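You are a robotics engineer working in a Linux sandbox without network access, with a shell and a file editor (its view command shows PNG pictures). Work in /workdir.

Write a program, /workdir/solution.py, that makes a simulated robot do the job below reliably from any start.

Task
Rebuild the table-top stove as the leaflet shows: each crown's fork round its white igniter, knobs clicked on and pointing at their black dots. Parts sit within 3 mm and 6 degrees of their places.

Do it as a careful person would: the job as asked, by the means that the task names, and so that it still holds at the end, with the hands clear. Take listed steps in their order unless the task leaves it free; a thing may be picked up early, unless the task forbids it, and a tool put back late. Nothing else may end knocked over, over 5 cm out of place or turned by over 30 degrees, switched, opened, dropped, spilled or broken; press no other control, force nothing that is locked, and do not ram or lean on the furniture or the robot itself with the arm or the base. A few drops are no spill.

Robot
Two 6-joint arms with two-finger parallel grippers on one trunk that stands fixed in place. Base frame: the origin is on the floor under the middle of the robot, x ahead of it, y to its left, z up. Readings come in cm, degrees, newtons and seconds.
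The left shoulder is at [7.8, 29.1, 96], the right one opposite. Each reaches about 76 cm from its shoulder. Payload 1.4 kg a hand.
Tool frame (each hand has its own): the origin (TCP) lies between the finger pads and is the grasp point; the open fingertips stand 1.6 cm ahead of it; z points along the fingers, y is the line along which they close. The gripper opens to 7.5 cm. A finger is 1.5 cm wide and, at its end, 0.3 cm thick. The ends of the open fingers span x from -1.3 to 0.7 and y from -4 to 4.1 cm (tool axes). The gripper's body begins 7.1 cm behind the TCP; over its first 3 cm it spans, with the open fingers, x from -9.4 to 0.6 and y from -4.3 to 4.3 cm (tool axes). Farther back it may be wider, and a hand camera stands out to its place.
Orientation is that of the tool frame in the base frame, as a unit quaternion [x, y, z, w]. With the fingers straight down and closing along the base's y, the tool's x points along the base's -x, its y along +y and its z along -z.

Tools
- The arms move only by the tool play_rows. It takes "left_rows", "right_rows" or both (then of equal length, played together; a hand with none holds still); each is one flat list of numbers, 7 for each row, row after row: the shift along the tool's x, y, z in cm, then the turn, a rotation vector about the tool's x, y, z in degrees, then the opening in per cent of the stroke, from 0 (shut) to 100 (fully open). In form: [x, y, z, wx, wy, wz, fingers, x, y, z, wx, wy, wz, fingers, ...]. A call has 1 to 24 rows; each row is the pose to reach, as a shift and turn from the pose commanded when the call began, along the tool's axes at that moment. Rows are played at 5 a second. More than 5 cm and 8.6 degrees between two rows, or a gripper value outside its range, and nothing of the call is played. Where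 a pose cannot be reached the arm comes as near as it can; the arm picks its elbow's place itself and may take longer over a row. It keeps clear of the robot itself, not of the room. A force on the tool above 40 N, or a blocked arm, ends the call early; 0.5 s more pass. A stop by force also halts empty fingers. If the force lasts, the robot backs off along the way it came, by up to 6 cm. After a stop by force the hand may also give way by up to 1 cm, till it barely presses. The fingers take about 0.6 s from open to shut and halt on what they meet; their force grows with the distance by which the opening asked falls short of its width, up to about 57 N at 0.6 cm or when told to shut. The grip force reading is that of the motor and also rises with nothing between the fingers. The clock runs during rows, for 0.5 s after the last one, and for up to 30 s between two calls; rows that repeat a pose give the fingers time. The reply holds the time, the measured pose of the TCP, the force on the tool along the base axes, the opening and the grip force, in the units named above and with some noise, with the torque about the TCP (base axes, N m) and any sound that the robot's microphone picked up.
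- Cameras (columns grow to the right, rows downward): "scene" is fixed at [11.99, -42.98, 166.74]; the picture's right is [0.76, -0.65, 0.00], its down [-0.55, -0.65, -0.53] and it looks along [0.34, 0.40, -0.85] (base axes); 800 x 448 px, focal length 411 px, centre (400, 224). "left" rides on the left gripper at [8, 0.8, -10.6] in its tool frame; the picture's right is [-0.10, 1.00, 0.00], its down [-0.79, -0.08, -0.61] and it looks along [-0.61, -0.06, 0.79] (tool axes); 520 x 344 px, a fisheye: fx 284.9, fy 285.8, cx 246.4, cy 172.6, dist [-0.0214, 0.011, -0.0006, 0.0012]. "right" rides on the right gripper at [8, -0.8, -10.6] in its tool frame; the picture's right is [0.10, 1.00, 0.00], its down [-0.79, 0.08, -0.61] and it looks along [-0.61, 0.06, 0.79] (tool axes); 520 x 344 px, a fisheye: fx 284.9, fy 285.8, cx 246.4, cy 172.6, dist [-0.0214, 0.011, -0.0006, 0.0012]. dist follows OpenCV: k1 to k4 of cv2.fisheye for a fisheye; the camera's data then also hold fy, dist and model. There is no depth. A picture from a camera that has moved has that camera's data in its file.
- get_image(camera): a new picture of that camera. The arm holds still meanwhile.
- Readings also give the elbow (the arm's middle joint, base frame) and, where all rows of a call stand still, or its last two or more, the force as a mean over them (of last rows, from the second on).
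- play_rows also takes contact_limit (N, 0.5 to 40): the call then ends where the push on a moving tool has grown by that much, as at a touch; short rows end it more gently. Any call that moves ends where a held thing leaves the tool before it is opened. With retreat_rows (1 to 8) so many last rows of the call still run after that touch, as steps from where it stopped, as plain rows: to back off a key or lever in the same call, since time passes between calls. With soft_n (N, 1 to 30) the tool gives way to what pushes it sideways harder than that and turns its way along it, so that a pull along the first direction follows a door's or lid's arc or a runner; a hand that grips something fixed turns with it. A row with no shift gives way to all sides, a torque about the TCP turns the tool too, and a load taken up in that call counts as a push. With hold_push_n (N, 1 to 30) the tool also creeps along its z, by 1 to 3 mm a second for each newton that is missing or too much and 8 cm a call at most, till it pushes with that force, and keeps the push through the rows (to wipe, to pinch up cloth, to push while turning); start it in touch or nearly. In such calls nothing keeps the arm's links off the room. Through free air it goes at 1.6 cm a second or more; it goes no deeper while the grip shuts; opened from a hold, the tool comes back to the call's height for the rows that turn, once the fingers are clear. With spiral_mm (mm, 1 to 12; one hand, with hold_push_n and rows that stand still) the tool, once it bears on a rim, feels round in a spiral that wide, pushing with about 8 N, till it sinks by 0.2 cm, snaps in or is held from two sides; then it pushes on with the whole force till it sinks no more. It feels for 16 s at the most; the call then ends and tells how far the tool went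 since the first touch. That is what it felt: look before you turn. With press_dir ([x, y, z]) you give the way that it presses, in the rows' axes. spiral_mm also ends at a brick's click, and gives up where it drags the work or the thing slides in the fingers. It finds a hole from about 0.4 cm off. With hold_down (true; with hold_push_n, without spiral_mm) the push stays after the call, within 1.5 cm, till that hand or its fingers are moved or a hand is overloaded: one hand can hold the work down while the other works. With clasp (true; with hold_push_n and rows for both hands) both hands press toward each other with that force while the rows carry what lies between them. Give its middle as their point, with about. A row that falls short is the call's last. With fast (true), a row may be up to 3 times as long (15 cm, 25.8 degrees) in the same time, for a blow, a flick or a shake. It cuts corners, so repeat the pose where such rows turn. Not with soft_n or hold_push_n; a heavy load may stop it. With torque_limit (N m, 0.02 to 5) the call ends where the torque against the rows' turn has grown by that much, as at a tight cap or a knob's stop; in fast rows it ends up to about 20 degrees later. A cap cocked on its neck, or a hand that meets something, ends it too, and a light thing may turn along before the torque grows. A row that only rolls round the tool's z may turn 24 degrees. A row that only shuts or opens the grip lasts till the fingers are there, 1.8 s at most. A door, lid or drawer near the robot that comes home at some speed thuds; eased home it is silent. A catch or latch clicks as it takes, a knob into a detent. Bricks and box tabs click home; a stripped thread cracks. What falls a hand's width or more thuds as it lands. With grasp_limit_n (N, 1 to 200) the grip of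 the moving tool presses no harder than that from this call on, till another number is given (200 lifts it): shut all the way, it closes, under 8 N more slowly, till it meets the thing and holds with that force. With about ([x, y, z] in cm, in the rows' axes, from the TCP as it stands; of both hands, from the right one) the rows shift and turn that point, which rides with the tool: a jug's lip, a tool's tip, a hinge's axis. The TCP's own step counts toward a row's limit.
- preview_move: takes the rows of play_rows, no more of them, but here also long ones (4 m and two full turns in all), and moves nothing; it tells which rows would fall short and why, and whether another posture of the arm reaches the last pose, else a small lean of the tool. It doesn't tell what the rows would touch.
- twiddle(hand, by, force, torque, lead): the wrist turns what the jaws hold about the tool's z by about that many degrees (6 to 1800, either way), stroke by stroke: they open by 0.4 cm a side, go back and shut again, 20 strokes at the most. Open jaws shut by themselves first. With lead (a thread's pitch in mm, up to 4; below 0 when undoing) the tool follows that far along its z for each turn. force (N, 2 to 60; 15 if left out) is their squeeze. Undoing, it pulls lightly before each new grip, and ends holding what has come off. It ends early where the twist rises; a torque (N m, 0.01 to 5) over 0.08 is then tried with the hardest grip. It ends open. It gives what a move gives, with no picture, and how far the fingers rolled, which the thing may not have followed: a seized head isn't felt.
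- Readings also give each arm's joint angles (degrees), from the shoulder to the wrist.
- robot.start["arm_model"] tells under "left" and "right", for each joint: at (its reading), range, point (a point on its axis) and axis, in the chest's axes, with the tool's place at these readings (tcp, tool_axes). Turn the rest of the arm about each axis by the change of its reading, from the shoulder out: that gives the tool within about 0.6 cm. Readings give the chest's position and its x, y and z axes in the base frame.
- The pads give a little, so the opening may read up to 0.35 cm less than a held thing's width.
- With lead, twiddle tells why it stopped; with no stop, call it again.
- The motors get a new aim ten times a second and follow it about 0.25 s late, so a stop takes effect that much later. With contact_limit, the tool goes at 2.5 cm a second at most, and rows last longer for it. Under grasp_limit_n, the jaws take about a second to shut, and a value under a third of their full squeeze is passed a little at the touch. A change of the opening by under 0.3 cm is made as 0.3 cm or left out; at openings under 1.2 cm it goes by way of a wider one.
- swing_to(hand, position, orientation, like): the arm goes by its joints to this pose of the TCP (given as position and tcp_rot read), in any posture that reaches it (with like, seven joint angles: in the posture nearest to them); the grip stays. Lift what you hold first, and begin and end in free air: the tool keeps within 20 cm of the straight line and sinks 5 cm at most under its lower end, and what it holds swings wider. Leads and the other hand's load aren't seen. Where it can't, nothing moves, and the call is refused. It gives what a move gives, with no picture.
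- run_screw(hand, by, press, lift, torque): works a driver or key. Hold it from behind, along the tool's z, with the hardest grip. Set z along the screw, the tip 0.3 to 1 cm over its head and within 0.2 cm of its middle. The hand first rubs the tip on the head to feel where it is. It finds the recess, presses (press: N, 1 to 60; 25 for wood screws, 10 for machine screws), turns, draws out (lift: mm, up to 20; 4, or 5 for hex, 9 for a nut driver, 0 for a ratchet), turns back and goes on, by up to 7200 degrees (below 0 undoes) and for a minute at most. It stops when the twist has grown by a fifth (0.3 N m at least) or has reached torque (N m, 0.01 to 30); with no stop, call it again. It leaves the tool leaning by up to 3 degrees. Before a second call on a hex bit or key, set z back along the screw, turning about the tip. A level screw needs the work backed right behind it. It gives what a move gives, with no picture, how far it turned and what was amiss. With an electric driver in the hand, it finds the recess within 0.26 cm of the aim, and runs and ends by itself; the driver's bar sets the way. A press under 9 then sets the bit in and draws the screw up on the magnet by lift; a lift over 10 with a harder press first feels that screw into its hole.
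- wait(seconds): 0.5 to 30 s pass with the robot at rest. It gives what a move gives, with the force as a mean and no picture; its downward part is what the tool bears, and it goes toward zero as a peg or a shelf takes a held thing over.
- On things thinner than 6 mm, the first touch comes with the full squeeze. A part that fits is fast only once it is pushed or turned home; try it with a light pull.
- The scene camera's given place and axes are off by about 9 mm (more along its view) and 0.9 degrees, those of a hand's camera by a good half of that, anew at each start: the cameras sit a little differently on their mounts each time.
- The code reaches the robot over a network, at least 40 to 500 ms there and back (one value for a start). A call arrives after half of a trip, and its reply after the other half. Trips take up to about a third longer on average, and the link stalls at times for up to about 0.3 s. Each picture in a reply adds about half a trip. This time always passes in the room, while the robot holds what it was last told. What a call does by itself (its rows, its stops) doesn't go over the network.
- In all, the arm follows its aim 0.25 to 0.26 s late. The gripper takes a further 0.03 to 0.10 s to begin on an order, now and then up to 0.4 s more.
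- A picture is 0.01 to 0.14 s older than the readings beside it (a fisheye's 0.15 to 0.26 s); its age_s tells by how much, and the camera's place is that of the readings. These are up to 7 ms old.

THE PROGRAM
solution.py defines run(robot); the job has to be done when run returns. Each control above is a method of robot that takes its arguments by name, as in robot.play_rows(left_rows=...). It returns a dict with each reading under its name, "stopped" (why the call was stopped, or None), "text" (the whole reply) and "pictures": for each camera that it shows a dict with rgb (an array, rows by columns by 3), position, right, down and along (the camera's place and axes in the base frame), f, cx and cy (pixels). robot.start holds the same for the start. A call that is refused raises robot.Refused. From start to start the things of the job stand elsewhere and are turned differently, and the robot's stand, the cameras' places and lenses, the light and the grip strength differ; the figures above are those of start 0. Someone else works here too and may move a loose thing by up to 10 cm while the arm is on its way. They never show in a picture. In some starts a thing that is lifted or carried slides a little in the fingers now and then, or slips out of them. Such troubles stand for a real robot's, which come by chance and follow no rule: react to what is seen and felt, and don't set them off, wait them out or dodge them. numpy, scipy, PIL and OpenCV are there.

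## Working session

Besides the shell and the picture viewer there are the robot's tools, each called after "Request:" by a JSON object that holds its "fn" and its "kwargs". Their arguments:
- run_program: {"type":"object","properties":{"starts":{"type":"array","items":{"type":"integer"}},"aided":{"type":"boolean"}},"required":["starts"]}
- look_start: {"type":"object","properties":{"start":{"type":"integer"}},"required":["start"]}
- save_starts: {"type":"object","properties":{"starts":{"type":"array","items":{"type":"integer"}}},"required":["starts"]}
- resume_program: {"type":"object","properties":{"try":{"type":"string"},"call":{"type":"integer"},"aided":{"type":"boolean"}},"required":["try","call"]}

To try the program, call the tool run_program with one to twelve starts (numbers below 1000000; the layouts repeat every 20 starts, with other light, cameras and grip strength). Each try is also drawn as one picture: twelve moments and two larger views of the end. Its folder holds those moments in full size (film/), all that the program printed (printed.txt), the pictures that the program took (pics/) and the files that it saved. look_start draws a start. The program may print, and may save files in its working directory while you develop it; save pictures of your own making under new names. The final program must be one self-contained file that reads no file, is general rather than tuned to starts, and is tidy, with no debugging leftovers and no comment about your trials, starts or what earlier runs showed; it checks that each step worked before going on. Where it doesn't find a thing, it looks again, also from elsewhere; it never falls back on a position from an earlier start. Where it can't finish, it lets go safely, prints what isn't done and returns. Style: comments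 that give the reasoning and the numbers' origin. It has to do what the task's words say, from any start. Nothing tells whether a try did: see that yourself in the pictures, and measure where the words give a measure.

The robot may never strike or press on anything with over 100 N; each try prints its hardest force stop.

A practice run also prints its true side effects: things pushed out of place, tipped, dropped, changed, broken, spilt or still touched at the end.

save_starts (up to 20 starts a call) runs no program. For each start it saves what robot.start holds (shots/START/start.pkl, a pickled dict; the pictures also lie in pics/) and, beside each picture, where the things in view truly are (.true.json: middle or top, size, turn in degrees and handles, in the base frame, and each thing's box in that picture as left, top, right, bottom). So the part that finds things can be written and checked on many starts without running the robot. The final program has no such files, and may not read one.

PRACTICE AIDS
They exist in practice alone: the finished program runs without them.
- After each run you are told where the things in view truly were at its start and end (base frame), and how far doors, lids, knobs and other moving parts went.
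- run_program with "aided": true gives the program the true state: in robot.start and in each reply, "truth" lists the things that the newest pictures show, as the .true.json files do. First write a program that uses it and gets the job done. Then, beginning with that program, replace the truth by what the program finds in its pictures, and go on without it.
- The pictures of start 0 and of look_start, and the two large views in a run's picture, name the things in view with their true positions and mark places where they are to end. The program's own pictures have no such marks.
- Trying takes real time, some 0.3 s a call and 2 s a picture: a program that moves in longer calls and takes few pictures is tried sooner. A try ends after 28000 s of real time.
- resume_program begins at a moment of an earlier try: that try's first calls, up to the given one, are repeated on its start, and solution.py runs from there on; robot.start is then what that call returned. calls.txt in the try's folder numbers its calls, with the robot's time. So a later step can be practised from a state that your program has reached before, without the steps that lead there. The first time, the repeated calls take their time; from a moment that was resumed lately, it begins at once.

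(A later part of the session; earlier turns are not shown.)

```bash
cd /workdir && cat src/20_vision.py src/25_parts.py
```

```text
# ----------------------------------------------------------------------------------------------
# Pictures, and fitting shapes to their edges.
# ----------------------------------------------------------------------------------------------

FAINT_STEP = 5.0  # grey levels per pixel: above the grain of the wood and of the cameras


class View:
    """A picture with its lens, and what is known of the camera's place."""

    def __init__(self, picture):
        self.image = picture['rgb'].astype(np.float32)
        self.focal = np.array([picture['f'], picture.get('fy', picture['f'])])
        self.centre = np.array([picture['cx'], picture['cy']])
        self.bend = picture.get('dist') if picture.get('model') == 'fisheye' else None
        axes = np.array([picture['right'], picture['down'], picture['along']]).T
        self.told = pose(picture['position'], Rotation.from_matrix(axes).as_matrix())
        self.room = None    # the stove's frame as seen from the camera
        self.blockers = []  # (shape, pose in the camera's frame) of what may hide a thing
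        smooth = cv2.GaussianBlur(self.image, (0, 0), 0.8)
        gy, gx = np.gradient(smooth, axis=(0, 1))
        tensor = np.stack([(gx * gx).sum(2), (gx * gy).sum(2), (gy * gy).sum(2)], axis=2)
        # Direction and strength of the edges; the strength levels off, so that faint edges count too.
        self.grain = tensor / (tensor[..., :1] + tensor[..., 2:] + FAINT_STEP ** 2)

    def pixels(self, points):
        """Where points in the camera's frame show."""
        x, z = points[..., :2], points[..., 2:]
        if self.bend is None:
            return x / np.maximum(z, 1e-3) * self.focal + self.centre
        r = norm(x)[..., None] + 1e-9
        t = np.arctan2(r, z)
        t = t * np.polyval([*self.bend[::-1], 1], np.minimum(t, 1.3) ** 2)
        return x * t / r * self.focal + self.centre

    def inside(self, uv, margin):
        size = np.array(self.image.shape[1::-1])
        return ((uv > margin) & (uv < size - 1 - margin)).all(-1)

    def sample(self, uv, image=None):
        flat = uv.reshape(-1, uv.shape[-2], 2).astype(np.float32)
        image = self.image if image is None else image
        out = cv2.remap(image, flat[..., 0], flat[..., 1], cv2.INTER_LINEAR, borderMode=cv2.BORDER_REPLICATE)
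        return out.reshape(uv.shape[:-1] + image.shape[2:])

    def free(self, points, but=None, grow=0.15):
        """Which points (camera's frame) are in the picture and not behind something."""
        free = self.inside(self.pixels(points), 4)
        for shape, T in self.blockers:
            if shape is not but and free.any():
                back = inverse(T)
                free[free] = ~shape.hides(back[:3, 3], carry(back, points[free]), grow)
        return free

    def visible_edges(self, shape, T):
        """The samples of a shape, at T in the camera's frame, that can be seen."""
        eye = inverse(T)[:3, 3]
        P, tangents = shape.edges(eye)
        keep = self.free(carry(T, P), but=shape)
        keep[keep] = ~shape.hides(eye, P[keep], -0.02)
        P, tangents = P[keep], tangents[keep]
        uv = self.pixels(carry(T, P))
        along = unit(self.pixels(carry(T, P + 0.01 * tangents)) - uv)
        return P, uv, along[:, ::-1] * (1, -1)

    def colours(self, points):
        """The logarithms of red, green and blue at points (camera's frame), and which of them show."""
        return np.log(self.sample(self.pixels(points)) + 8), self.free(points)

    def ring_scores(self, area, z, templates, cell=0.2):
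        """The places on a level plane where the edges run in circles, for each set of radii.

        area is (x from, x to, y from, y to). Gives lists of (score, x, y), the best first.
        """
        x, y = np.meshgrid(np.arange(*area[:2], 4 * cell), np.arange(*area[2:], 4 * cell), indexing='ij')
        points = carry(self.room, np.stack([x, y, np.full_like(x, z)], axis=2))
        free = self.free(points.reshape(-1, 3)).reshape(x.shape)
        rows, columns = np.indices((4 * x.shape[0] - 3, 4 * x.shape[1] - 3), np.float32) / 4
        uv, free = (cv2.remap(a.astype(np.float32), columns, rows, cv2.INTER_LINEAR) for a in (self.pixels(points), free))
        (ux, vx), (uy, vy) = (np.moveaxis(np.gradient(uv, axis=k), 2, 0) for k in (0, 1))
        xx, xy, yy = np.moveaxis(self.sample(uv, self.grain), 2, 0)
        a = xx * ux * ux + 2 * xy * ux * vx + yy * vx * vx
        b = xx * ux * uy + xy * (ux * vy + uy * vx) + yy * vx * vy
        c = xx * uy * uy + 2 * xy * uy * vy + yy * vy * vy
        strength = (xx + yy) / (a + c + 1e-9) * (free > 0.9)
        found = []
        for radii in templates:
            half = int(1.15 * max(radii) / cell) + 3
            dx, dy = (np.indices((2 * half + 1,) * 2) - half) * cell
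            ring = sum(np.exp(-0.5 * ((np.hypot(dx, dy) - r) / max(0.6 * cell, 0.05 * r)) ** 2) / r for r in radii)
            angle = 2 * np.arctan2(dy, dx)
            score = (cv2.filter2D((a - c) * strength, -1, ring * np.cos(angle), borderType=cv2.BORDER_CONSTANT)
                     + cv2.filter2D(2 * b * strength, -1, ring * np.sin(angle), borderType=cv2.BORDER_CONSTANT)) / ring.sum()
            i, j = np.nonzero((score == cv2.dilate(score, np.ones((15, 15)))) & (score > 0.15))
            found.append(sorted(zip(score[i, j], area[0] + i * cell, area[2] + j * cell), reverse=True))
        return found

    def steps_across(self, uv, normals, reach):
        """Colour steps on a line of +-reach pixels across each sample: offsets and heights."""
        s = np.arange(-reach - 2, reach + 2.01, 0.5)
        line = uv[:, None] + s[:, None] * normals[:, None]
        along = normals[:, None, ::-1] * (1, -1)
        colours = sum(self.sample(line + k * along) for k in (-1.2, 0, 1.2)) / 3
        slope = gaussian_filter1d(colours, 1.3, axis=1, order=1) * 2
        g = norm(slope)
        before, here, after = g[:, 2:-4], g[:, 3:-3], g[:, 4:-2]
        peak = (here > before) & (here >= after)
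        offset = s[3:-3] + 0.25 * (before - after) / np.minimum(before - 2 * here + after, -1e-6)
        best = np.argsort(-here * peak, axis=1)[:, :max(2, int(reach * 0.6))]
        rows = np.arange(len(uv))[:, None]
        return (offset * peak)[rows, best], (here * peak)[rows, best]


class Match:
    """What fit() found: the parameters, their covariance, and how well the edges bear them out."""

    def __init__(self, x, covariance, support, count, score):
        self.x, self.covariance, self.support, self.count, self.score = x, covariance, support, count, score


def gather(terms, x, reach):
    """Edge candidates near each visible sample, and how the samples move with the parameters."""
    J, offsets, weights, owners = [], [], [], []
    for i, (view, shape, place) in enumerate(terms):
        P, uv, normals = view.visible_edges(shape, place(x))
        if not len(P):
            continue
        J.append(np.stack([((view.pixels(carry(place(x + d), P)) - uv) * normals).sum(1) / 1e-3
                           for d in np.eye(len(x)) * 1e-3], axis=1))
        offset, height = view.steps_across(uv, normals, reach)
        offsets.append(offset)
        weights.append(height ** 2 / (height ** 2 + FAINT_STEP ** 2))
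        owners.append(np.full(len(P), i))
    return [np.concatenate(a) for a in (J, offsets, weights, owners)] if J else None


def settle(J, offsets, weights, pull, x, starts, widths):
    """Soft matching of samples to candidates, narrowed step by step, from several starts at once."""
    d = starts - x
    for width in widths:
        miss = offsets - (d @ J.T)[..., None]
        near = weights * np.exp(-0.5 * (miss / width) ** 2)
        total = near.sum(-1) + 0.25
        sure = near.sum(-1) / total
        noise = 3 * max(width, 1.0) ** 2  # neighbouring samples err together
        H = (J.T * sure[:, None]) @ J / noise + pull
        g = ((near * offsets).sum(-1) / total) @ J / noise - pull @ x
        d = np.linalg.solve(H, g[..., None])[..., 0]
    score = np.log(total / 0.25).sum(1) - 0.5 * (((x + d) @ pull) * (x + d)).sum(1)
    best = score.argmax()
    return x + d[best], H[best], near[best].max(-1), score[best]


def fit(terms, prior, reach=8, tries=12):
    """Fits parameters x, zero but for the prior (covariance or deviations), to edges in pictures.

    Each term is (view, shape, place), where place(x) is the shape's pose in the camera's frame.
    """
    prior = np.diag(np.square(prior)) if np.ndim(prior) == 1 else prior
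    pull = np.linalg.inv(prior)
    x = np.zeros(len(pull))
    for wide in (True, False, False):
        found = gather(terms, x, reach if wide else 3)
        if found is None:
            return Match(x, prior, np.zeros(len(terms)), np.zeros(len(terms)), 0.0)
        J, offsets, weights, owners = found
        starts, widths = x[None], (1.0, 0.8, 0.7, 0.7)
        if wide:
            starts = np.random.default_rng(0).standard_normal((tries, len(x))) @ np.linalg.cholesky(prior).T
            starts *= np.minimum(1, 0.5 * reach / (np.sqrt(((starts @ J.T) ** 2).mean(1, keepdims=True)) + 1e-9))
            starts[0] = 0
            widths = np.geomspace(max(reach / 3.5, 1.0), 0.8, 10)
        x, H, near, score = settle(J, offsets, weights, pull, x, starts, widths)
    count = np.bincount(owners, minlength=len(terms))
    support = np.bincount(owners, near, len(terms)) / np.maximum(count, 1)
    return Match(x, np.linalg.inv(H), support, count, score)


# ----------------------------------------------------------------------------------------------
# The kinds of part, and finding them in a picture.
# ----------------------------------------------------------------------------------------------

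class Kind:
    """What the parts of one kind share; the subclasses hold the figures for each family.

    tips is the height over the part's foot at which the fingers end, seat the x and z of its foot
    when it is home, and entries the heights over the seat at which it can catch on something.
    """

    period = 360      # the turn about its axis after which a part looks the same; 0 for any turn
    fork = 0.0        # how far something stands out beyond the radius
    inset = 0.0       # how far from the axis, towards the hand, the fingers take it
    skews = (0,)      # angles by which the closing fingers may have to swing it into line
    push = 6          # N that seat it
    approach = 0.8    # gap between the part and each open finger
    least = 0.55      # share of its edges that a picture has to bear out
    stray = 0.0       # how far from its axis the search for circles may put it

    def __init__(self, name, shape, radius, rings):
        self.name, self.shape, self.radius, self.rings = name, shape, radius, rings
        self.width = 2 * radius  # between the fingers
        self.body = Shape()
        self.body.lathe(0, 0, [(radius, 0), (radius, self.ring_height)], ())

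    def home(self, station):
        return upright(self.seat[0], station, self.seat[1])

    def skin(self, eye):
        """Points on the part that show its own colour to an eye at this place."""
        facing = bearing(eye) + np.linspace(-65, 65, 9)
        return np.array([self.radius * level(a) + (0, 0, share * self.height) for a in facing for share in (0.2, 0.85)]
                        + [0.78 * self.radius * level(a) + (0, 0, self.height) for a in range(0, 360, 30)])

    def centred(self, view, place):
        """The place near this one at which the part's skin shows most of its own colour."""
        T = view.room @ place
        shifts = np.array([(x, y, 0) for x in np.arange(-8, 9) for y in np.arange(-8, 9)]) * self.stray / 8
        points = shifts[:, None] + self.skin(inverse(T)[:3, 3])
        colours, shows = view.colours(carry(T, points.reshape(-1, 3)))
        value = colours @ self.colour
        value = np.where(shows, value, np.median(value)).reshape(len(shifts), -1).mean(1)
        return place @ pose(shifts[np.argmax(value - 0.01 * norm(shifts))])

    def tint(self, view, T):
        """The part's colour over that of its surroundings, as logarithms, or None if either is hidden."""
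        own, shows = view.colours(carry(T, self.skin(inverse(T)[:3, 3])))
        around, clear = view.colours(carry(T, [(self.radius + 1.8) * level(a) for a in range(0, 360, 15)]))
        return np.median(own[shows], 0) - np.median(around[clear], 0) if min(shows.sum(), clear.sum()) >= 4 else None

    def best_turn(self, view, T):
        """The turn about the part's axis at which its fork, mark or bars show, and how plainly they do."""
        yaws = np.arange(0, self.period, 3.0)
        points = np.vstack([self.marker() @ turn(z=yaw).T for yaw in yaws])
        colours, shows = view.colours(carry(T, points))
        shows &= ~self.body.hides(inverse(T)[:3, 3], points, 0)
        if not shows.any():
            return 0.0, 0.0
        value = colours @ self.marker_colour
        # A turn that hides the marker scores 0, and so wins if the marker shows nowhere.
        score = (np.clip(value - np.median(value[shows]) - 0.12, -0.15, 0.5) * shows).reshape(len(yaws), -1).mean(1)
        best = gaussian_filter1d(score, 1.0, mode='wrap').argmax()
        return yaws[best], score[best]

    def grip(self, heading, tilt, skew=0):
        """The tool's pose in the part's frame for taking it with this heading and tilt."""
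        axes = leaning(heading + skew, tilt)
        # Upright pads take a part by their middle, those at 45 degrees right over their lowest corner.
        back = self.inset + 0.7 * max(0.0, 1 - tilt / 45)
        return pose((0, 0, self.tips) - back * level(heading) - axes @ FINGER_CORNER, axes)

    def grip_cost(self, heading):
        """The cost of taking it with this heading in its own frame."""
        return 0.0


class Crown(Kind):
    height, ring_height, fork, tips = CROWN_HEIGHT, CROWN_HEIGHT, 1.3, 0.5
    seat, entries = (BURNER_X, PLATE_TOP), (1.53, 0.78)  # the igniter comes first, then the boss
    marker_colour = (1, 0, -1)  # brass is yellower than wood

    def marker(self):
        return np.array([(-self.radius - x, y, 0.3) for x in (0.35, 0.65, 0.95) for y in (-0.55, 0.55)])

    def grip_cost(self, heading):
        aside = abs(wrap(heading, 180))  # at 90 degrees a finger would close on the fork
        return 0.0 if aside < 40 else 2.0 if aside < 50 else np.inf

    def coloured(self, red, green, blue):
        return red - blue > 0.25 and red - green < 0.4


class Disc(Kind):
    height, ring_height, period, tips = 1.2, 1.0, 0, 0.2
    seat, entries = (BURNER_X, PLATE_TOP + CROWN_HEIGHT - SPIGOT), (SPIGOT,)
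    least = 0.63  # so plain a shape is easily mimicked

    def skin(self, eye):
        return np.array([share * self.radius * level(a) + (0, 0, 1.1) for a in range(0, 360, 30) for share in (0.3, 0.7)])

    def coloured(self, red, green, blue):
        return green < -0.35 and red - blue < 0.15 or red - blue < -0.15


class Support(Kind):
    height, ring_height, period, inset, tips, approach = 4.2, 0.71, 90, 4.8, 2.6, 1.2
    skews = (0, -15, 15, -30, 30)
    seat, entries = (BURNER_X, 0.0), (PLATE_TOP,)
    stray, colour, marker_colour = 2.8, (0, -1, 0), (0, -0.5, 0)  # black all over

    def __init__(self, *figures):
        super().__init__(*figures)
        self.width = 0.6  # it is taken by one of its four bars

    def marker(self):
        return np.array([r * level(a) + (0, 0, 3.75) for r in (3, 4, 5, 5.7) for a in (45, 135, 225, 315)])

    def grip_cost(self, heading):
        return 0.0 if abs(wrap(heading - 45, 90)) < 1 else np.inf

    def skin(self, eye):
        return np.array([5.75 * level(a) + (0, 0, 0.4) for a in range(0, 360, 10)])

    def coloured(self, red, green, blue):
        return green < -0.7


class Knob(Kind):
    height, ring_height, tips, push = 2.4, 2.37, 0.8, 31  # a push fit takes up to 25 N
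    seat, entries = (SPINDLE_X, 0.18), (1.18,)
    stray, colour, marker_colour = 2.0, (1, -1, 0), (0, 1, 0)  # red, with a white mark

    def marker(self):
        return np.array([(x, 0, 2.42) for x in (0.5, 0.75, 1.0, 1.25)])

    def coloured(self, red, green, blue):
        return red - green > 0.4


SIZES = ('large', 'medium', 'small')
CROWNS = [Crown(f'{size} crown', crown_shape(radius, hole), radius, (radius, hole))
          for size, radius, hole in zip(SIZES, CROWN_RADII, (1.57, 1.21, 0.855))]
DISCS = [Disc(f'{size} disc', disc_shape(radius, spigot), radius, (radius,))
         for size, radius, spigot in zip(SIZES, (2.945, 2.495, 2.04), (1.52, 1.17, 0.81))]
SUPPORT = Support('pan support', support_shape(), 6.1, (5.4, 6.1))
KNOB = Knob('knob', knob_shape(), 1.745, (1.585,))
KINDS = [*CROWNS, *DISCS, SUPPORT, KNOB]
TABLE = (-29, 33, -48, 48)  # the table's top round the stove, with a few cm to spare


class Part:
    """A part at a pose in the stove's frame, and how well a picture bore that out."""

    def __init__(self, kind, place, support=1.0, shown=1.0, distance=0.0):
        self.kind, self.place = kind, place
        self.support, self.shown, self.distance = support, shown, distance  # shares of its edges; cm
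        self.turn_seen = True

    def level(self):
        return upright(*self.place[:3, 3], yaw_of(self.place))

    def apart(self, other):
        return norm(self.place[:2, 3] - other.place[:2, 3])


def shown(view, kind, place):
    """The share of a part at this pose that lies in the picture and behind nothing else."""
    return view.free(carry(view.room @ place, kind.shape.points[::2]), but=kind.shape).mean()


def refine(view, kind, place, prior, reach):
    """Fits a part near this pose. prior is over shifts and turns along the part's own axes."""
    T = view.room @ place
    match = fit([(view, kind.shape, lambda x: T @ step(x))], prior, reach)
    place = place @ step(match.x)
    return Part(kind, place, match.support[0], shown(view, kind, place), norm(T[:3, 3]))


def standing(view, kind, place):
    """The part that stands near this pose, at any turn, or None if the colours there are wrong."""
    tint = kind.tint(view, view.room @ place)
    if tint is None or not kind.coloured(*tint):
        return None
    part = refine(view, kind, place, (0.4, 0.4, 0.1, 0.3, 0.3, 0.01), 6)
    if kind.period:
        yaw, plain = kind.best_turn(view, view.room @ part.place)
        part = refine(view, kind, part.place @ upright(0, 0, 0, yaw), (0.2, 0.2, 0.1, 0.3, 0.3, 2), 4)
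        part.turn_seen = plain > 0.08
    return part


def detect(view, z=-STOVE_HEIGHT, area=TABLE, kinds=KINDS):
    """All parts that a picture shows standing at this height, near enough to tell their sizes apart."""
    found = []
    for ring_height in {kind.ring_height for kind in kinds}:
        family = [kind for kind in kinds if kind.ring_height == ring_height]
        for kind, spots in zip(family, view.ring_scores(area, z + ring_height, [kind.rings for kind in family])):
            near = [upright(x, y, z) for _, x, y in spots if norm(carry(view.room, (x, y, z))) < 52]
            near = near[:14] + [kind.centred(view, place) for place in near[:6] if kind.stray]
            found += [standing(view, kind, place) for place in near]
    parts = []
    for part in sorted((p for p in found if p and p.support > p.kind.least and p.shown > 0.5),
                       key=lambda p: -p.support - (p.kind is SUPPORT)):
        if all(part.apart(other) > 0.8 * (part.kind.radius + other.kind.radius) for other in parts):
            parts.append(part)
    return parts
```

```bash
cd /workdir && cat src/30_arm.py
```

```text
# ----------------------------------------------------------------------------------------------
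# An arm: its soft joints, its camera, and what the pictures teach about its errors.
# ----------------------------------------------------------------------------------------------

STIFFNESS = np.array([80, 80, 80, 10, 10, 10])             # N m per radian, measured by pressing
FRICTION = np.array([0.14, 0.45, 0.45, 0.25, 0.17, 0.25])  # degrees by which a joint trails its aim
STROKE = 7.5
ROW_SHIFT, ROW_TURN = 3.5, 7.0                             # a little under what a row may take

# What stands between the joint readings and the fingers' pose in the stove's frame: the stove's
# x, y, z and yaw, each joint's offset, the hand's offset, and a rest that changes from pose to pose.
UNKNOWNS = np.array([60, 0, 78.75, 0, 0, 0, 0, 0, 0, 0, 0.2, 0, -0.35, 0, 0, 0, 0, 0, 0, 0, 0, 0])
DOUBTS = np.array([8, 10, 1, 5, 2, 2, 2, 2, 2, 2, 0.4, 0.4, 0.4, 1.5, 1.5, 1.5, 0.12, 0.12, 0.12, 0.3, 0.3, 0.3])
STOVE_SEEN = 0.46  # share of the stove's edges: a right fit finds 0.5 to 0.8, a wrong one about 0.3


class Setback(Exception):
    """A step did not work out; the message says what was seen or felt."""


class Arm:
    def __init__(self, robot, name):
        self.robot, self.name, self.side = robot, name, 1 if name == 'left' else -1
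        self.read(robot.start)
        self.aim, self.adrift = self.q, True  # the commanded joint angles; whether they are only guessed
        self.sag, self.winding, self.opening = np.zeros(6), np.zeros(6), 100.0
        self.unknowns, self.covariance = UNKNOWNS.astype(float), np.diag(DOUBTS ** 2)
        self.held = None  # a Part, its place in the tool's frame
        view = View(robot.start['pictures'][name])
        self.mount = inverse(self.told) @ view.told
        self.fit_mount(view)

    def read(self, reply):
        name = self.name
        self.told = pose(reply[f'{name}_position'], Rotation.from_quat(reply[f'{name}_tcp_rot']).as_matrix())
        self.width = reply[f'{name}_width']
        # The angles come rounded to 0.1 degrees; the position, read to 0.1 mm, sharpens them.
        q = np.delete(reply[f'{name}_joint angles'], 2)
        J, miss = jacobian(self.side, q)[:3], unstep(inverse(forward(self.side, q)) @ self.told)[:3]
        self.q = q + J.T @ np.linalg.solve(J @ J.T + 0.02 * np.eye(3), miss)

    def tool(self, q=None, change=0.0):
        """The fingers' true pose in the stove's frame, now or at other joint readings."""
        u = self.unknowns + change
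        return inverse(upright(*u[:4])) @ forward(self.side, (self.q if q is None else q) + u[4:10]) @ step(u[10:16] + u[16:])

    def solve(self, goals):
        """Joint readings for poses in the stove's frame, the reach left over, and the margin to the joints' ends."""
        u = self.unknowns
        q, spare = joints_for(self.side, upright(*u[:4]) @ goals @ inverse(step(u[10:16] + u[16:])))
        q = q - u[4:10]
        return q, spare, np.minimum(q - LOWEST, HIGHEST - q).min(-1)

    def reaches(self, goal):
        _, spare, margin = self.solve(goal)
        return spare > 0.25 and margin > 1.5

    def joints(self, goal):
        if not self.reaches(goal):
            raise Setback(f'the {self.name} arm cannot reach {goal[:3, 3].round(1)}')
        return self.solve(goal)[0]

    # Moving

    def play(self, path):
        """Takes the aim through these joint angles, a row for each. Gives the replies' texts."""
        path, texts = np.clip(path, LOWEST + 0.5, HIGHEST - 0.5), ''
        for rows in np.array_split(path, -(-len(path) // 24)):
            back, before = inverse(forward(self.side, self.aim)), self.q
            numbers = [float(x) for q in rows for x in (*unstep(back @ forward(self.side, q)), self.opening)]
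            try:
                reply = self.robot.play_rows(**{f'{self.name}_rows': numbers})
            except self.robot.Refused as refusal:
                raise Setback(f'a move was refused: {refusal}')
            self.read(reply)
            self.forget(norm(self.q - before))
            self.aim, texts = rows[-1], texts + reply['text']
            if reply['stopped']:
                self.aim, self.winding, self.adrift = self.q, np.zeros(6), True
                raise Setback(f"the {self.name} arm was stopped: {reply['stopped']}")
        return texts

    def rows_along(self, curve, pace=1.0):
        """Joint angles along curve(0..1), easing in and out, in steps that a row may take."""
        poses = [forward(self.side, curve(s)) for s in np.linspace(0, 1, 13)]
        steps = np.array([unstep(inverse(a) @ b) for a, b in zip(poses, poses[1:])])
        length = 12 * max(norm(steps[:, :3]).max() / ROW_SHIFT, norm(steps[:, 3:]).max() / ROW_TURN) / pace
        speeds = np.r_[0.25, 0.6, np.ones(max(0, int(np.ceil(length - 1.7)))), 0.6, 0.25]
        return np.array([curve(s) for s in np.cumsum(speeds) / speeds.sum()])

    def swing(self, q):
        """Goes to joint angles in free air. Unlike rows, this sets the aim outright."""
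        T = forward(self.side, q)
        try:
            self.read(self.robot.swing_to(hand=self.name, position=T[:3, 3].tolist(), like=np.insert(q, 2, 0).tolist(),
                                          orientation=Rotation.from_matrix(T[:3, :3]).as_quat().tolist()))
        except self.robot.Refused as refusal:
            raise Setback(f'a swing was refused: {refusal}')
        self.aim, self.adrift = q, False

    def follow(self, curve, pace=1.0, free=True):
        """Moves along a curve of joint readings, aiming beyond it by what friction and sag hold back."""
        lead = FRICTION * np.tanh((curve(1.0) - curve(0.5)) / 0.1)
        first, last = self.aim - curve(0.0), self.sag + lead
        self.play(self.rows_along(lambda s: curve(s) + first + (last - first) * min(1.0, 3 * s), pace))
        if free:
            self.sag += 0.4 * (self.aim - self.q - last)

    def move(self, goal, tolerance=None, upward=0.4, pace=0.4, free=True):
        """Moves the fingers straight to a pose, then corrects till they are read within tolerance of it."""
        start, q = self.tool(), self.joints(goal)
        twist = unstep(inverse(start) @ goal)
        self.follow(lambda s: self.solve(start @ step(s * twist))[0], pace, free)
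        for _ in range(3 if tolerance else 0):
            miss = self.tool()[:3, 3] - goal[:3, 3]
            if norm(miss * (1, 1, upward)) < tolerance:
                break
            self.play([self.aim + np.clip(q - self.q, -1.5, 1.5)])

    def press(self, forces):
        """Pushes with each of these forces in turn (N, stove's axes), on top of the aim without a push.

        Offsetting the aim along the push would make the soft arm skid, so each joint is wound up
        by just the torque that the force asks of it.
        """
        give = jacobian(self.side, self.q)[:3].T @ self.tool()[:3, :3].T * np.degrees(1) ** 2 / 100 / STIFFNESS[:, None]
        windings = np.asarray(forces, float) @ give.T
        slack, self.winding = self.aim - self.winding, windings[-1]
        return self.play(slack + windings)

    def fingers(self, width):
        opening = float(np.clip(100 * width / STROKE, 0, 100))
        if opening != self.opening:
            self.opening = opening
            self.play([self.aim, self.aim])

    def grips(self, kind):
        """Whether the opening is that of this kind of part; the pads give by up to 0.35 cm."""
        return self.opening == 0 and -0.5 < self.width - kind.width < 0.25

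    # Looking

    def fit_mount(self, view):
        """Finds the camera's place on the hand from the outlines of the open fingers."""
        back = inverse(self.mount)
        match = fit([(view, finger_outlines(self.width), lambda x: step(x) @ back)], (0.6,) * 3 + (0.5,) * 3, 20, 60)
        self.mount_support = match.support[0]
        if match.support[0] > 0.6:
            self.mount = inverse(step(match.x) @ back)

    def forget(self, travel):
        """Lets the pose-bound rest of the errors fade as the joints travel (degrees)."""
        keep = np.r_[np.ones(16), np.full(6, np.exp(-travel / 30 - 0.05))]
        drift = (1 - keep[-1] ** 2) * np.r_[np.full(4, 0.02), np.full(6, 0.05), np.zeros(6), DOUBTS[16:]] ** 2
        self.unknowns *= keep
        self.covariance = self.covariance * np.outer(keep, keep) + np.diag(drift)

    def doubt(self):
        """The covariance of the tool's pose along its own axes, and the gain from there to the unknowns."""
        back = inverse(self.tool())
        H = np.stack([unstep(back @ self.tool(change=d)) for d in np.eye(len(UNKNOWNS)) * 0.01], axis=1) / 0.01
        spread = H @ self.covariance @ H.T
        return spread, self.covariance @ H.T @ np.linalg.inv(spread)

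    def believe(self, tool):
        """Changes the unknowns in the likeliest way that puts the tool at this pose."""
        for _ in range(3):
            self.unknowns += self.doubt()[1] @ unstep(inverse(self.tool()) @ tool)

    def dress(self, view, tool, things):
        """Tells a view where it was taken from and what stands in it."""
        hand = inverse(self.mount)
        view.room = hand @ inverse(tool)
        view.blockers = [(hand_shape(self.width), hand), (STOVE, view.room), (LEAFLET, view.room)]
        view.blockers += [(part.kind.shape, view.room @ part.place) for part in things]
        if self.held:
            view.blockers.append((self.held.kind.shape, hand @ self.held.place))

    def fit_stove(self, view, tool, things, prior, reach, tries):
        self.dress(view, tool, things)
        return fit([(view, STOVE, lambda x: inverse(tool @ step(x) @ self.mount))], prior, reach, tries)

    def find_stove(self, view, things):
        """Looks for the burner plates all over the table, and takes the pose that fits the stove best."""
        def improve(tool, station):
            # The plate's place in the picture is known, the turn about it is not.
            pivot = inverse(tool) @ upright(BURNER_X, station, 0)
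            H = np.stack([unstep(pivot @ step(d) @ inverse(pivot)) for d in np.diag((0.8, 0.8, 1, 3, 3, 4))], axis=1)
            match = self.fit_stove(view, tool, things, H @ H.T, 22, 20)
            return match.support[0] * min(1, match.count[0] / 400), tool @ step(match.x), station

        tool = self.tool()
        self.dress(view, tool, [])
        view.blockers = view.blockers[:1]
        plates = view.ring_scores((-22, 28, -36, 36), PLATE_TOP, [(4.9, 5.3, 5.7)])[0][:6]
        found = [improve(upright(BURNER_X, station, 0, yaw) @ pose((-x, -y, 0)) @ tool, station)
                 for (_, x, y), station, yaw in itertools.product(plates, STATIONS, (-4, 4))]
        for count in (6, 3):
            found = [improve(*guess[1:]) for guess in sorted(found, key=lambda guess: -guess[0])[:count]]
        support, tool, _ = max(found, key=lambda guess: guess[0], default=(0, None, 0))
        if support > STOVE_SEEN:
            self.covariance[:4, :4] += np.diag(DOUBTS[:4] ** 2)
            self.believe(tool)
        return support > STOVE_SEEN

    def fix(self, view, things):
        """Learns the hand's pose from the stove in a picture. Tells whether it could."""
        for widen, reach, tries in ((1, 10, 16), (3, 26, 60)):
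            spread, gain = self.doubt()
            match = self.fit_stove(view, self.tool(), things, widen ** 2 * spread, reach, tries)
            self.last_fix = match
            if match.count[0] > 120 and match.support[0] > STOVE_SEEN:
                self.believe(self.tool() @ step(match.x))
                self.covariance += gain @ (match.covariance - spread) @ gain.T
                break
        self.dress(view, self.tool(), things)
        return match.count[0] > 120 and match.support[0] > STOVE_SEEN

    def hold(self, kind, place):
        self.held, self.taken = Part(kind, place), place

    def fit_load(self, view):
        """Finds how the held part sits in the fingers. Tells whether it could."""
        def near(place, prior, reach, tries):
            # Between two flat pads a part can slide along them and turn, but hardly move across them.
            along = unit(np.cross((0, 1, 0), place[:3, 2]))
            pads = pose((0, 0, 0.5), np.c_[along, (0, 1, 0), np.cross(along, (0, 1, 0))])
            rest = inverse(pads) @ place
            match = fit([(view, self.held.kind.shape, lambda x: inverse(self.mount) @ pads @ step(x) @ rest)], prior, reach, tries)
            self.last_load = match
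            return match.support[0], pads @ step(match.x) @ rest

        # A dark part hardly stands out from the fingers, so its pose at the grasp counts till it is plainly wrong.
        firm = (0.08, 0.07, 0.08, 0.6, 1.2, 1.5)
        support, place = near(self.taken, firm, 6, 8)
        if support < 0.72:
            slid = near(self.taken, (0.6, 0.1, 0.6, 1, 9, 7), 24, 80)[1]
            other, moved = near(slid, firm, 6, 8)
            if other > max(support + 0.08, 0.5):
                support, place, self.taken = other, moved, moved
        self.held.place, self.held.support = place, support
        return support > 0.35

    def picture(self):
        return View(self.robot.get_image(camera=self.name)['pictures'][self.name])
```

```bash
cd /workdir && cat src/40_plan.py src/50_job.py
```

```text
# ----------------------------------------------------------------------------------------------
# Planning. The burners lie so far out that the fingers have to tilt forward to reach them, and a
# part must be taken with the tilt and the side that its seat will ask for. Where that can't be
# done as the part lies, it is first set down elsewhere or turned, or passed to the other arm.
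# ----------------------------------------------------------------------------------------------

HEADINGS, TILTS = np.arange(0, 360, 15), np.r_[0:40:5, 40:66:2]
HOVER = 4.5    # over a grip: the fingers then clear every part, and the camera sees the part well
REGRASP = 5.0  # the cost of setting a part down on the way
SPOTS = ([(x, y) for x in (-20, -17) for y in range(-28, 29, 4)]
         + [(x, y) for x in (-12, -6, 0) for y in (-35, -30, -26, 26, 30, 35)])  # where parts may be set down
TABLE_TOP = (-24, 30, -42, 42)


class Obstacles:
    """All that stands on the table, as upright blocks with round corners."""

    def __init__(self, parts):
        # x, y, half length, half width, corner radius, top
        blocks = [(20, 0, 43, 200, 5, -STOVE_HEIGHT), (-0.15, 0, 10.3, 20.9, 0.5, 0), (24, 0, 9, 21.5, 2, 24)]
        for y in STATIONS:
            blocks += [(BURNER_X, y, 0, 0, 5.33, PLATE_TOP), (SPINDLE_X, y, 0, 0, 0.3, 1.36)]
        for part in parts:
            x, y, z = part.place[:3, 3]
            blocks.append((x, y, 0, 0, part.kind.radius, z + part.kind.height))
            if part.kind.fork:
                blocks.append((*carry(part.place, (-part.kind.radius - 0.6, 0, 0))[:2], 0, 0, 0.9, z + 0.5))
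        self.blocks = np.array(blocks)

    def gaps(self, points):
        """The distances from points (..., 3) to each block."""
        b = self.blocks
        aside = norm(np.maximum(np.abs(points[..., None, :2] - b[:, :2]) - b[:, 2:4], 0)) - b[:, 4]
        above = points[..., None, 2] - b[:, 5]
        return np.where((aside > 0) & (above > 0), np.hypot(aside, above), np.maximum(aside, above))

    def round_hand(self, tools, width, floor=-np.inf):
        """The room round the hand at these poses. The fingers may come near what is lower than floor."""
        points, radii = hand_points(width)
        gaps = self.gaps(points @ np.swapaxes(tools[..., :3, :3], -1, -2) + tools[..., None, :3, 3]) - radii[:, None]
        return np.where((radii[:, None] == 0) & (self.blocks[:, 5] < floor), np.inf, gaps).min((-1, -2))

    def round_part(self, kind, place):
        """The room beside a part that stands at this pose, whatever its turn."""
        higher = self.blocks[:, 5] > place[2, 3] + 0.1
        return self.gaps(place[:3, 3] - (0, 0, 50))[higher].min() - kind.radius - kind.fork

    def round_load(self, part, tools):
        """The room under a held part with the hand at these poses."""
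        rim = carry(part.place, [r * (part.kind.radius + part.kind.fork) * level(a) for a in range(0, 360, 30) for r in (0.5, 1)])
        return self.gaps(rim @ np.swapaxes(tools[..., :3, :3], -1, -2) + tools[..., None, :3, 3]).min((-1, -2))


def grip_costs(arm, kind, place, obstacles, grips):
    """How awkward it is for this arm to hold a part at this pose with each grip; inf if it can't."""
    tools = place @ grips
    (q, spare, margin), (_, spare_over, margin_over) = arm.solve(tools), arm.solve(shifted(tools, (0, 0, HOVER)))
    spare, margin = np.minimum(spare, spare_over), np.minimum(margin, margin_over)
    can = (spare > 0.45) & (margin > 4)
    room = np.zeros(can.shape)
    room[can] = obstacles.round_hand(tools[can], kind.width + 2 * kind.approach, place[2, 3] + 0.6)
    # A stretched arm leaves no play for a part that has slid, and a tilted hand sees it only flatly.
    tilt = 180 - np.degrees(np.arccos(np.clip(tools[..., 2, 2], -1, 1)))
    cost = (1.5 * np.maximum(0, 2.5 - spare) + 0.1 * np.maximum(0, 15 - margin) + 4 * np.maximum(0, 1.6 - room)
            + (tilt / 35) ** 2 + 0.8 * np.maximum(0, tilt - 52) + (q[..., 5] / 110) ** 2 + (q[..., 0] / 45) ** 2)
    return np.where(can & (room > 0.35), cost, np.inf)


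def spots_for(part, obstacles):
    """Places on the table to set this part down, its own among them, each with a cost."""
    spots = []
    for x, y in [part.place[:2, 3], *SPOTS]:
        spot = upright(x, y, -STOVE_HEIGHT)
        room = obstacles.round_part(part.kind, spot)
        edge = min(x - TABLE_TOP[0], TABLE_TOP[1] - x, y - TABLE_TOP[2], TABLE_TOP[3] - y) - part.kind.radius
        if room > 0.5 and edge > 0:
            spots.append((spot, 0.04 * norm(spot[:2, 3] - part.place[:2, 3]) + max(0, 2 - room) + 0.3 * max(0, 3 - edge)))
    return spots


class Plan:
    """The next move of a part: which arm takes it how, and where it goes."""

    def __init__(self, cost, part, arm, heading, tilt, skew, target, final):
        self.cost, self.part, self.arm, self.target, self.final = cost, part, arm, target, final
        self.taking, self.holding = part.kind.grip(heading, tilt, skew), part.kind.grip(heading, tilt)


def plan_for(part, home, arms, obstacles):
    """The cheapest way to bring a part home, with one stop on the way at most. None if there is none."""
    kind, count = part.kind, len(HEADINGS)
    grips = np.array([[[kind.grip(heading, tilt, skew) for tilt in TILTS] for heading in HEADINGS] for skew in kind.skews])
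    sides = np.array([kind.grip_cost(heading) for heading in HEADINGS])[:, None]
    turned = (np.arange(count)[:, None] + np.arange(count)) % count

    def costs(place):
        """Indexed by arm, by the part's turn from this pose, by heading and by tilt."""
        return np.array([grip_costs(arm, kind, place, obstacles, grips[0])[turned] for arm in arms])

    def cheapest(total, target, final):
        a, k, h, t = np.unravel_index(total.argmin(), total.shape)
        return Plan(total.min(), part, arms[a], HEADINGS[h], TILTS[t], kind.skews[takes[a, :, h, t].argmin()],
                    target @ upright(0, 0, 0, HEADINGS[k]), final)

    takes = np.array([grip_costs(arm, kind, part.level(), obstacles, grips) for arm in arms])
    takes += np.abs(kind.skews)[:, None, None] / 6 + sides
    take = takes.min(1, keepdims=True)
    seat = 2 * costs(home)  # the seat asks for more care than the table
    seat[:, HEADINGS % (kind.period or 1) != 0] = np.inf
    plans = [cheapest(take + seat, home, True)]
    if plans[0].cost > seat.min() + REGRASP:
        for spot, cost in spots_for(part, obstacles):
            stop = costs(spot)
            onward = (stop + sides + seat.min(1, keepdims=True)).min((0, 2, 3))
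            plans.append(cheapest(take + 0.5 * stop + (onward + cost + REGRASP)[:, None, None], spot, False))
    best = min(plans, key=lambda plan: plan.cost)
    return best if np.isfinite(best.cost) else None


# ----------------------------------------------------------------------------------------------
# The job.
# ----------------------------------------------------------------------------------------------

# The leaflet's order: crowns, discs, pan supports, knobs.
STEPS = [*zip(CROWNS, STATIONS), *zip(DISCS, STATIONS), *itertools.product((SUPPORT, KNOB), STATIONS)]

# Places of the left hand to look from (x, y, z, heading, tilt); the right hand's are their mirror images.
OVERVIEWS = [(38, 10, 104, -12, 15), (42, 14, 100, -30, 25), (40, 22, 102, -20, 20), (36, 4, 102, -30, 10)]  # base frame
LOOKOUTS = [(-13, 9, 13, -10, 10), (-8, 27, 14, 12, 22), (-6, 8, 11, -20, 40)]  # stove's frame
REST = (28, 42, 100, 0, 0)  # base frame: beside the table, out of the other arm's way

# Shifts (along and across the hand's heading) for further tries at a seat. A low camera tells
# distances less well than directions, so these go mainly along the heading.
PECKS = [(0, 0), (0.12, 0), (-0.12, 0), (0, 0.1), (0, -0.1), (0.24, 0), (-0.24, 0)]


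def mirrored(side, x, y, z, heading, tilt):
    return pose((x, side * y, z), leaning(side * heading, tilt))


def raised(T, height):
    return shifted(T, (0, 0, height))


def misfit(part, target):
    """How far a part is off a pose: sideways, in height, in lean and in turn."""
    off = inverse(target) @ part.place
    return norm(off[:2, 3]), off[2, 3], lean_of(off), abs(wrap(yaw_of(off), part.kind.period)) if part.kind.period else 0.0


class Job:
    def __init__(self, robot):
        self.arms = [Arm(robot, 'left'), Arm(robot, 'right')]
        self.active = None  # the arm that is over the table
        self.loose, self.seated = [], []

    def obstacles(self, but=None):
        return Obstacles([part for part in self.loose + self.seated if part is not but])

    # Getting about

    def travel(self, arm, q):
        """Goes to joint readings q, in an arch that is just high enough to clear everything."""
        if self.active not in (None, arm):
            self.park()
        self.active = arm
        if arm.adrift:
            arm.swing(arm.q)
        start, obstacles, ways = arm.q, self.obstacles(), []
        for arch in (0, 3, 6, 10, 15, 22):
            def curve(s, arch=arch):
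                return start + s * (q - start) + arch * (1 - (2 * s - 1) ** 4) * np.array([0, -1, 0, 0.7, 0, 0])
            tools = np.array([arm.tool(curve(s)) for s in np.linspace(0, 1, 31)])
            room = obstacles.round_hand(tools, max(arm.width, arm.opening * STROKE / 100))
            if arm.held:
                room = np.minimum(room, obstacles.round_load(arm.held, tools))
            # The soft joints lag by a cm or so, which matters less where the hand is slow: at both ends.
            ends = [room[i] - 0.3 + 0.2 * norm(tools[:, :2, 3] - tools[i, :2, 3]) for i in (0, -1)]
            ways.append((min(0.0, (room - np.minimum(2.2, np.minimum(*ends))).min()) - 0.02 * arch, curve))
        arm.follow(max(ways, key=lambda way: way[0])[1])

    def park(self):
        arm = self.active
        if arm:
            self.travel(arm, joints_for(arm.side, mirrored(arm.side, *REST))[0])
            self.active = None

    def rise(self, arm, height):
        """Lifts the hand straight up, drawing it in a little if the arm is too stretched for that."""
        tool = arm.tool()
        goals = [shifted(tool, (-back, 0, height)) for back in (0, 0.3, 0.6, 1.2)]
        arm.move(next(filter(arm.reaches, goals), goals[0]), pace=0.5)

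    # Looking

    def look(self, arm):
        view = arm.picture()
        view.fixed = arm.fix(view, self.seated)
        return view

    def scan(self, view):
        """Brings the list of loose parts up to date with a picture. Gives the parts that it shows."""
        found = detect(view)
        for old in list(self.loose):
            rivals = [new for new in found if new.apart(old) < 0.8 * (new.kind.radius + old.kind.radius)]
            same = [new for new in rivals if type(new.kind) is type(old.kind) and new.apart(old) < 1.5]
            if same and old.distance < 0.75 * same[0].distance and old.turn_seen >= same[0].turn_seen:
                found.remove(same[0])  # the nearer look tells more
            elif rivals or (shown(view, old.kind, old.place) > 0.85 and norm((view.room @ old.place)[:3, 3]) < 32):
                if same and old.turn_seen and not same[0].turn_seen:
                    same[0].place = upright(*same[0].place[:3, 3], yaw_of(old.place))
                self.loose.remove(old)
        self.loose += found
        return found

    def get_bearings(self, arm):
        """Finds the stove with this arm's camera, from one high place after another."""
        self.park()
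        for place in OVERVIEWS:
            arm.swing(joints_for(arm.side, mirrored(arm.side, *place))[0])
            self.active = arm
            view = arm.picture()
            if arm.find_stove(view, self.seated) and arm.fix(view, self.seated):
                self.scan(view)
                return
        raise Setback(f'the {arm.name} camera does not find the stove')

    def look_round(self, arm, wanted=None):
        """Looks over this arm's half of the table, till a wanted kind of part shows."""
        for place in LOOKOUTS:
            goal = mirrored(arm.side, *place)
            if arm.reaches(goal) and not any(part.kind is wanted for part in self.loose):
                self.travel(arm, arm.joints(goal))
                self.scan(self.look(arm))

    def close_up(self, view, part):
        """The part as a near picture shows it; its size there also tells the table's height."""
        near = refine(view, part.kind, part.level(), (0.25, 0.25, 0.25, 0.7, 0.7, 3), 10)
        if near.support < 0.5:
            raise Setback(f'the {part.kind.name} is not where it was')
        part.place = near.level()

    def inspect(self, arm):
        """Looks at the held part and at the stove in one picture. Gives the part in the stove's frame."""
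        kind = arm.held.kind
        if not arm.grips(kind):
            raise Setback(f'the {kind.name} is no longer in the grip')
        if not arm.fit_load(self.look(arm)):
            raise Setback(f'the {kind.name} cannot be made out in the grip')
        return Part(kind, arm.tool() @ arm.held.place)

    # Handling

    def take(self, plan):
        arm, part, kind = plan.arm, plan.part, plan.part.kind
        arm.opening = min(100.0, 100 * (kind.width + 2 * kind.approach) / STROKE)
        self.travel(arm, arm.joints(raised(part.level() @ plan.taking, HOVER)))
        view = self.look(arm)
        part.distance = np.inf
        same = [new for new in self.scan(view) if new.kind is kind and new.apart(part) < 1.2 and misfit(new, part.place)[3] < 12]
        if not same:
            self.loose = [other for other in self.loose if other is not part]
            raise Setback(f'the {kind.name} does not lie as it was seen before')
        part = same[0]
        self.close_up(view, part)
        arm.move(raised(part.place @ plan.taking, 0.3), 0.35)
        self.close_up(self.look(arm), part)
        arm.move(part.place @ plan.taking, 0.17, upward=1.2)
        place = inverse(arm.tool()) @ part.place @ plan.taking @ inverse(plan.holding)
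        arm.fingers(0)
        if not arm.grips(kind):
            raise Setback(f'the fingers closed to {arm.width} cm, which is not the {kind.name}')
        self.loose.remove(part)
        arm.hold(kind, place)
        self.rise(arm, HOVER)

    def let_go(self, arm):
        kind, arm.held = arm.held.kind, None
        arm.fingers(kind.width + 1.4 * kind.approach)
        self.rise(arm, HOVER)

    def set_down(self, arm, spot):
        kind = arm.held.kind
        self.travel(arm, arm.joints(raised(spot, HOVER) @ inverse(arm.held.place)))
        self.inspect(arm)
        arm.move(raised(spot, 0.6) @ inverse(arm.held.place), 0.4)
        arm.move(raised(spot, -0.4) @ inverse(arm.held.place), pace=0.15, free=False)
        arm.press([(0, 0, -2), (0, 0, -2), (0, 0, 0)])
        self.loose.append(Part(kind, upright(*(arm.tool() @ arm.held.place)[:2, 3], spot[2, 3], yaw_of(spot))))
        self.let_go(arm)

    def line_up(self, arm, target):
        """Holds the part at a pose over its seat, to within about half the play that the seat leaves."""
        for _ in range(3):
            arm.move(target @ inverse(arm.held.place), 0.08, pace=0.25)
            aside, above, lean, turned = misfit(self.inspect(arm), target)
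            if aside < 0.12 and abs(above) < 0.35 and lean < 1.5 and turned < 1.5:
                return

    def push_in(self, arm, target):
        """Lowers the part into its seat and rubs it in lightly. Gives how high it stays."""
        arm.move(raised(target, -0.1) @ inverse(arm.held.place), pace=0.1, free=False)
        rub = [1.5 * level(a) + (0, 0, -5) for a in range(0, 360, 45)]
        arm.press([(0, 0, -2), (0, 0, -4), *rub, (0, 0, -5), (0, 0, -3), (0, 0, -1)])
        return misfit(self.inspect(arm), target)[1]

    def click(self, arm):
        """Presses a knob harder step by step, till it is heard to click."""
        force = 1
        for more in (10, 16, 22, 27, 32):
            text = arm.press([(0, 0, -f) for f in (*np.linspace(force, more, 5)[1:], more)])
            force = more
            if 'click' in text:
                break
        arm.press([(0, 0, -f) for f in np.linspace(force, 1, 10)[1:]])

    def seat(self, arm, home):
        kind = arm.held.kind
        self.travel(arm, arm.joints(raised(home, HOVER - 0.5) @ inverse(arm.held.place)))
        self.inspect(arm)
        heading = turn(z=bearing(-arm.tool()[:3, 0]))
        for peck in PECKS:
            target = shifted(home, heading[:, :2] @ peck)
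            for entry in kind.entries:
                self.line_up(arm, raised(target, entry + 0.35))
            above = self.push_in(arm, target)
            if kind is KNOB and above < kind.entries[0] - 0.25:
                self.click(arm)
                above = misfit(self.inspect(arm), home)[1]
            arm.press([(0, 0, 0)])
            if above < 0.22:
                break
            self.rise(arm, 1.0)
        else:
            raise Setback(f'the {kind.name} does not go into its seat')
        self.let_go(arm)
        part = refine(self.look(arm), kind, home, (0.15, 0.15, 0.15, 2, 2, 3), 8)
        self.seated.append(part)
        print(f'{kind.name} seated, off by', np.round(misfit(part, home), 2))

    def recover(self):
        """Gets the working hand empty and clear."""
        arm = self.active
        if arm.held and arm.grips(arm.held.kind):
            self.rise(arm, HOVER)
            raise RuntimeError('holding')
        arm.held = None
        arm.fingers(min(STROKE, arm.width + 1.5))
        self.rise(arm, 2)

    def bring(self, kind, home):
        for _ in range(8):
            try:
                for arm in self.arms:
                    self.look_round(arm, kind)
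                plans = [plan_for(part, home, self.arms, self.obstacles(part)) for part in self.loose if part.kind is kind]
                plan = min(filter(None, plans), key=lambda plan: plan.cost, default=None)
                if not plan:
                    return False
                self.take(plan)
                if plan.final:
                    self.seat(plan.arm, plan.target)
                    return True
                self.set_down(plan.arm, plan.target)
            except Setback as setback:
                print(f'Setback: {setback}.')
                self.recover()
        return False

    def rebuild(self):
        for arm in self.arms[::-1]:
            self.get_bearings(arm)
            self.look_round(arm)
        for kind, station in STEPS:
            if not self.bring(kind, kind.home(station)):
                print(f'Not done: {kind.name} at {station}')
        self.park()


def run(robot):
    Job(robot).rebuild()
```

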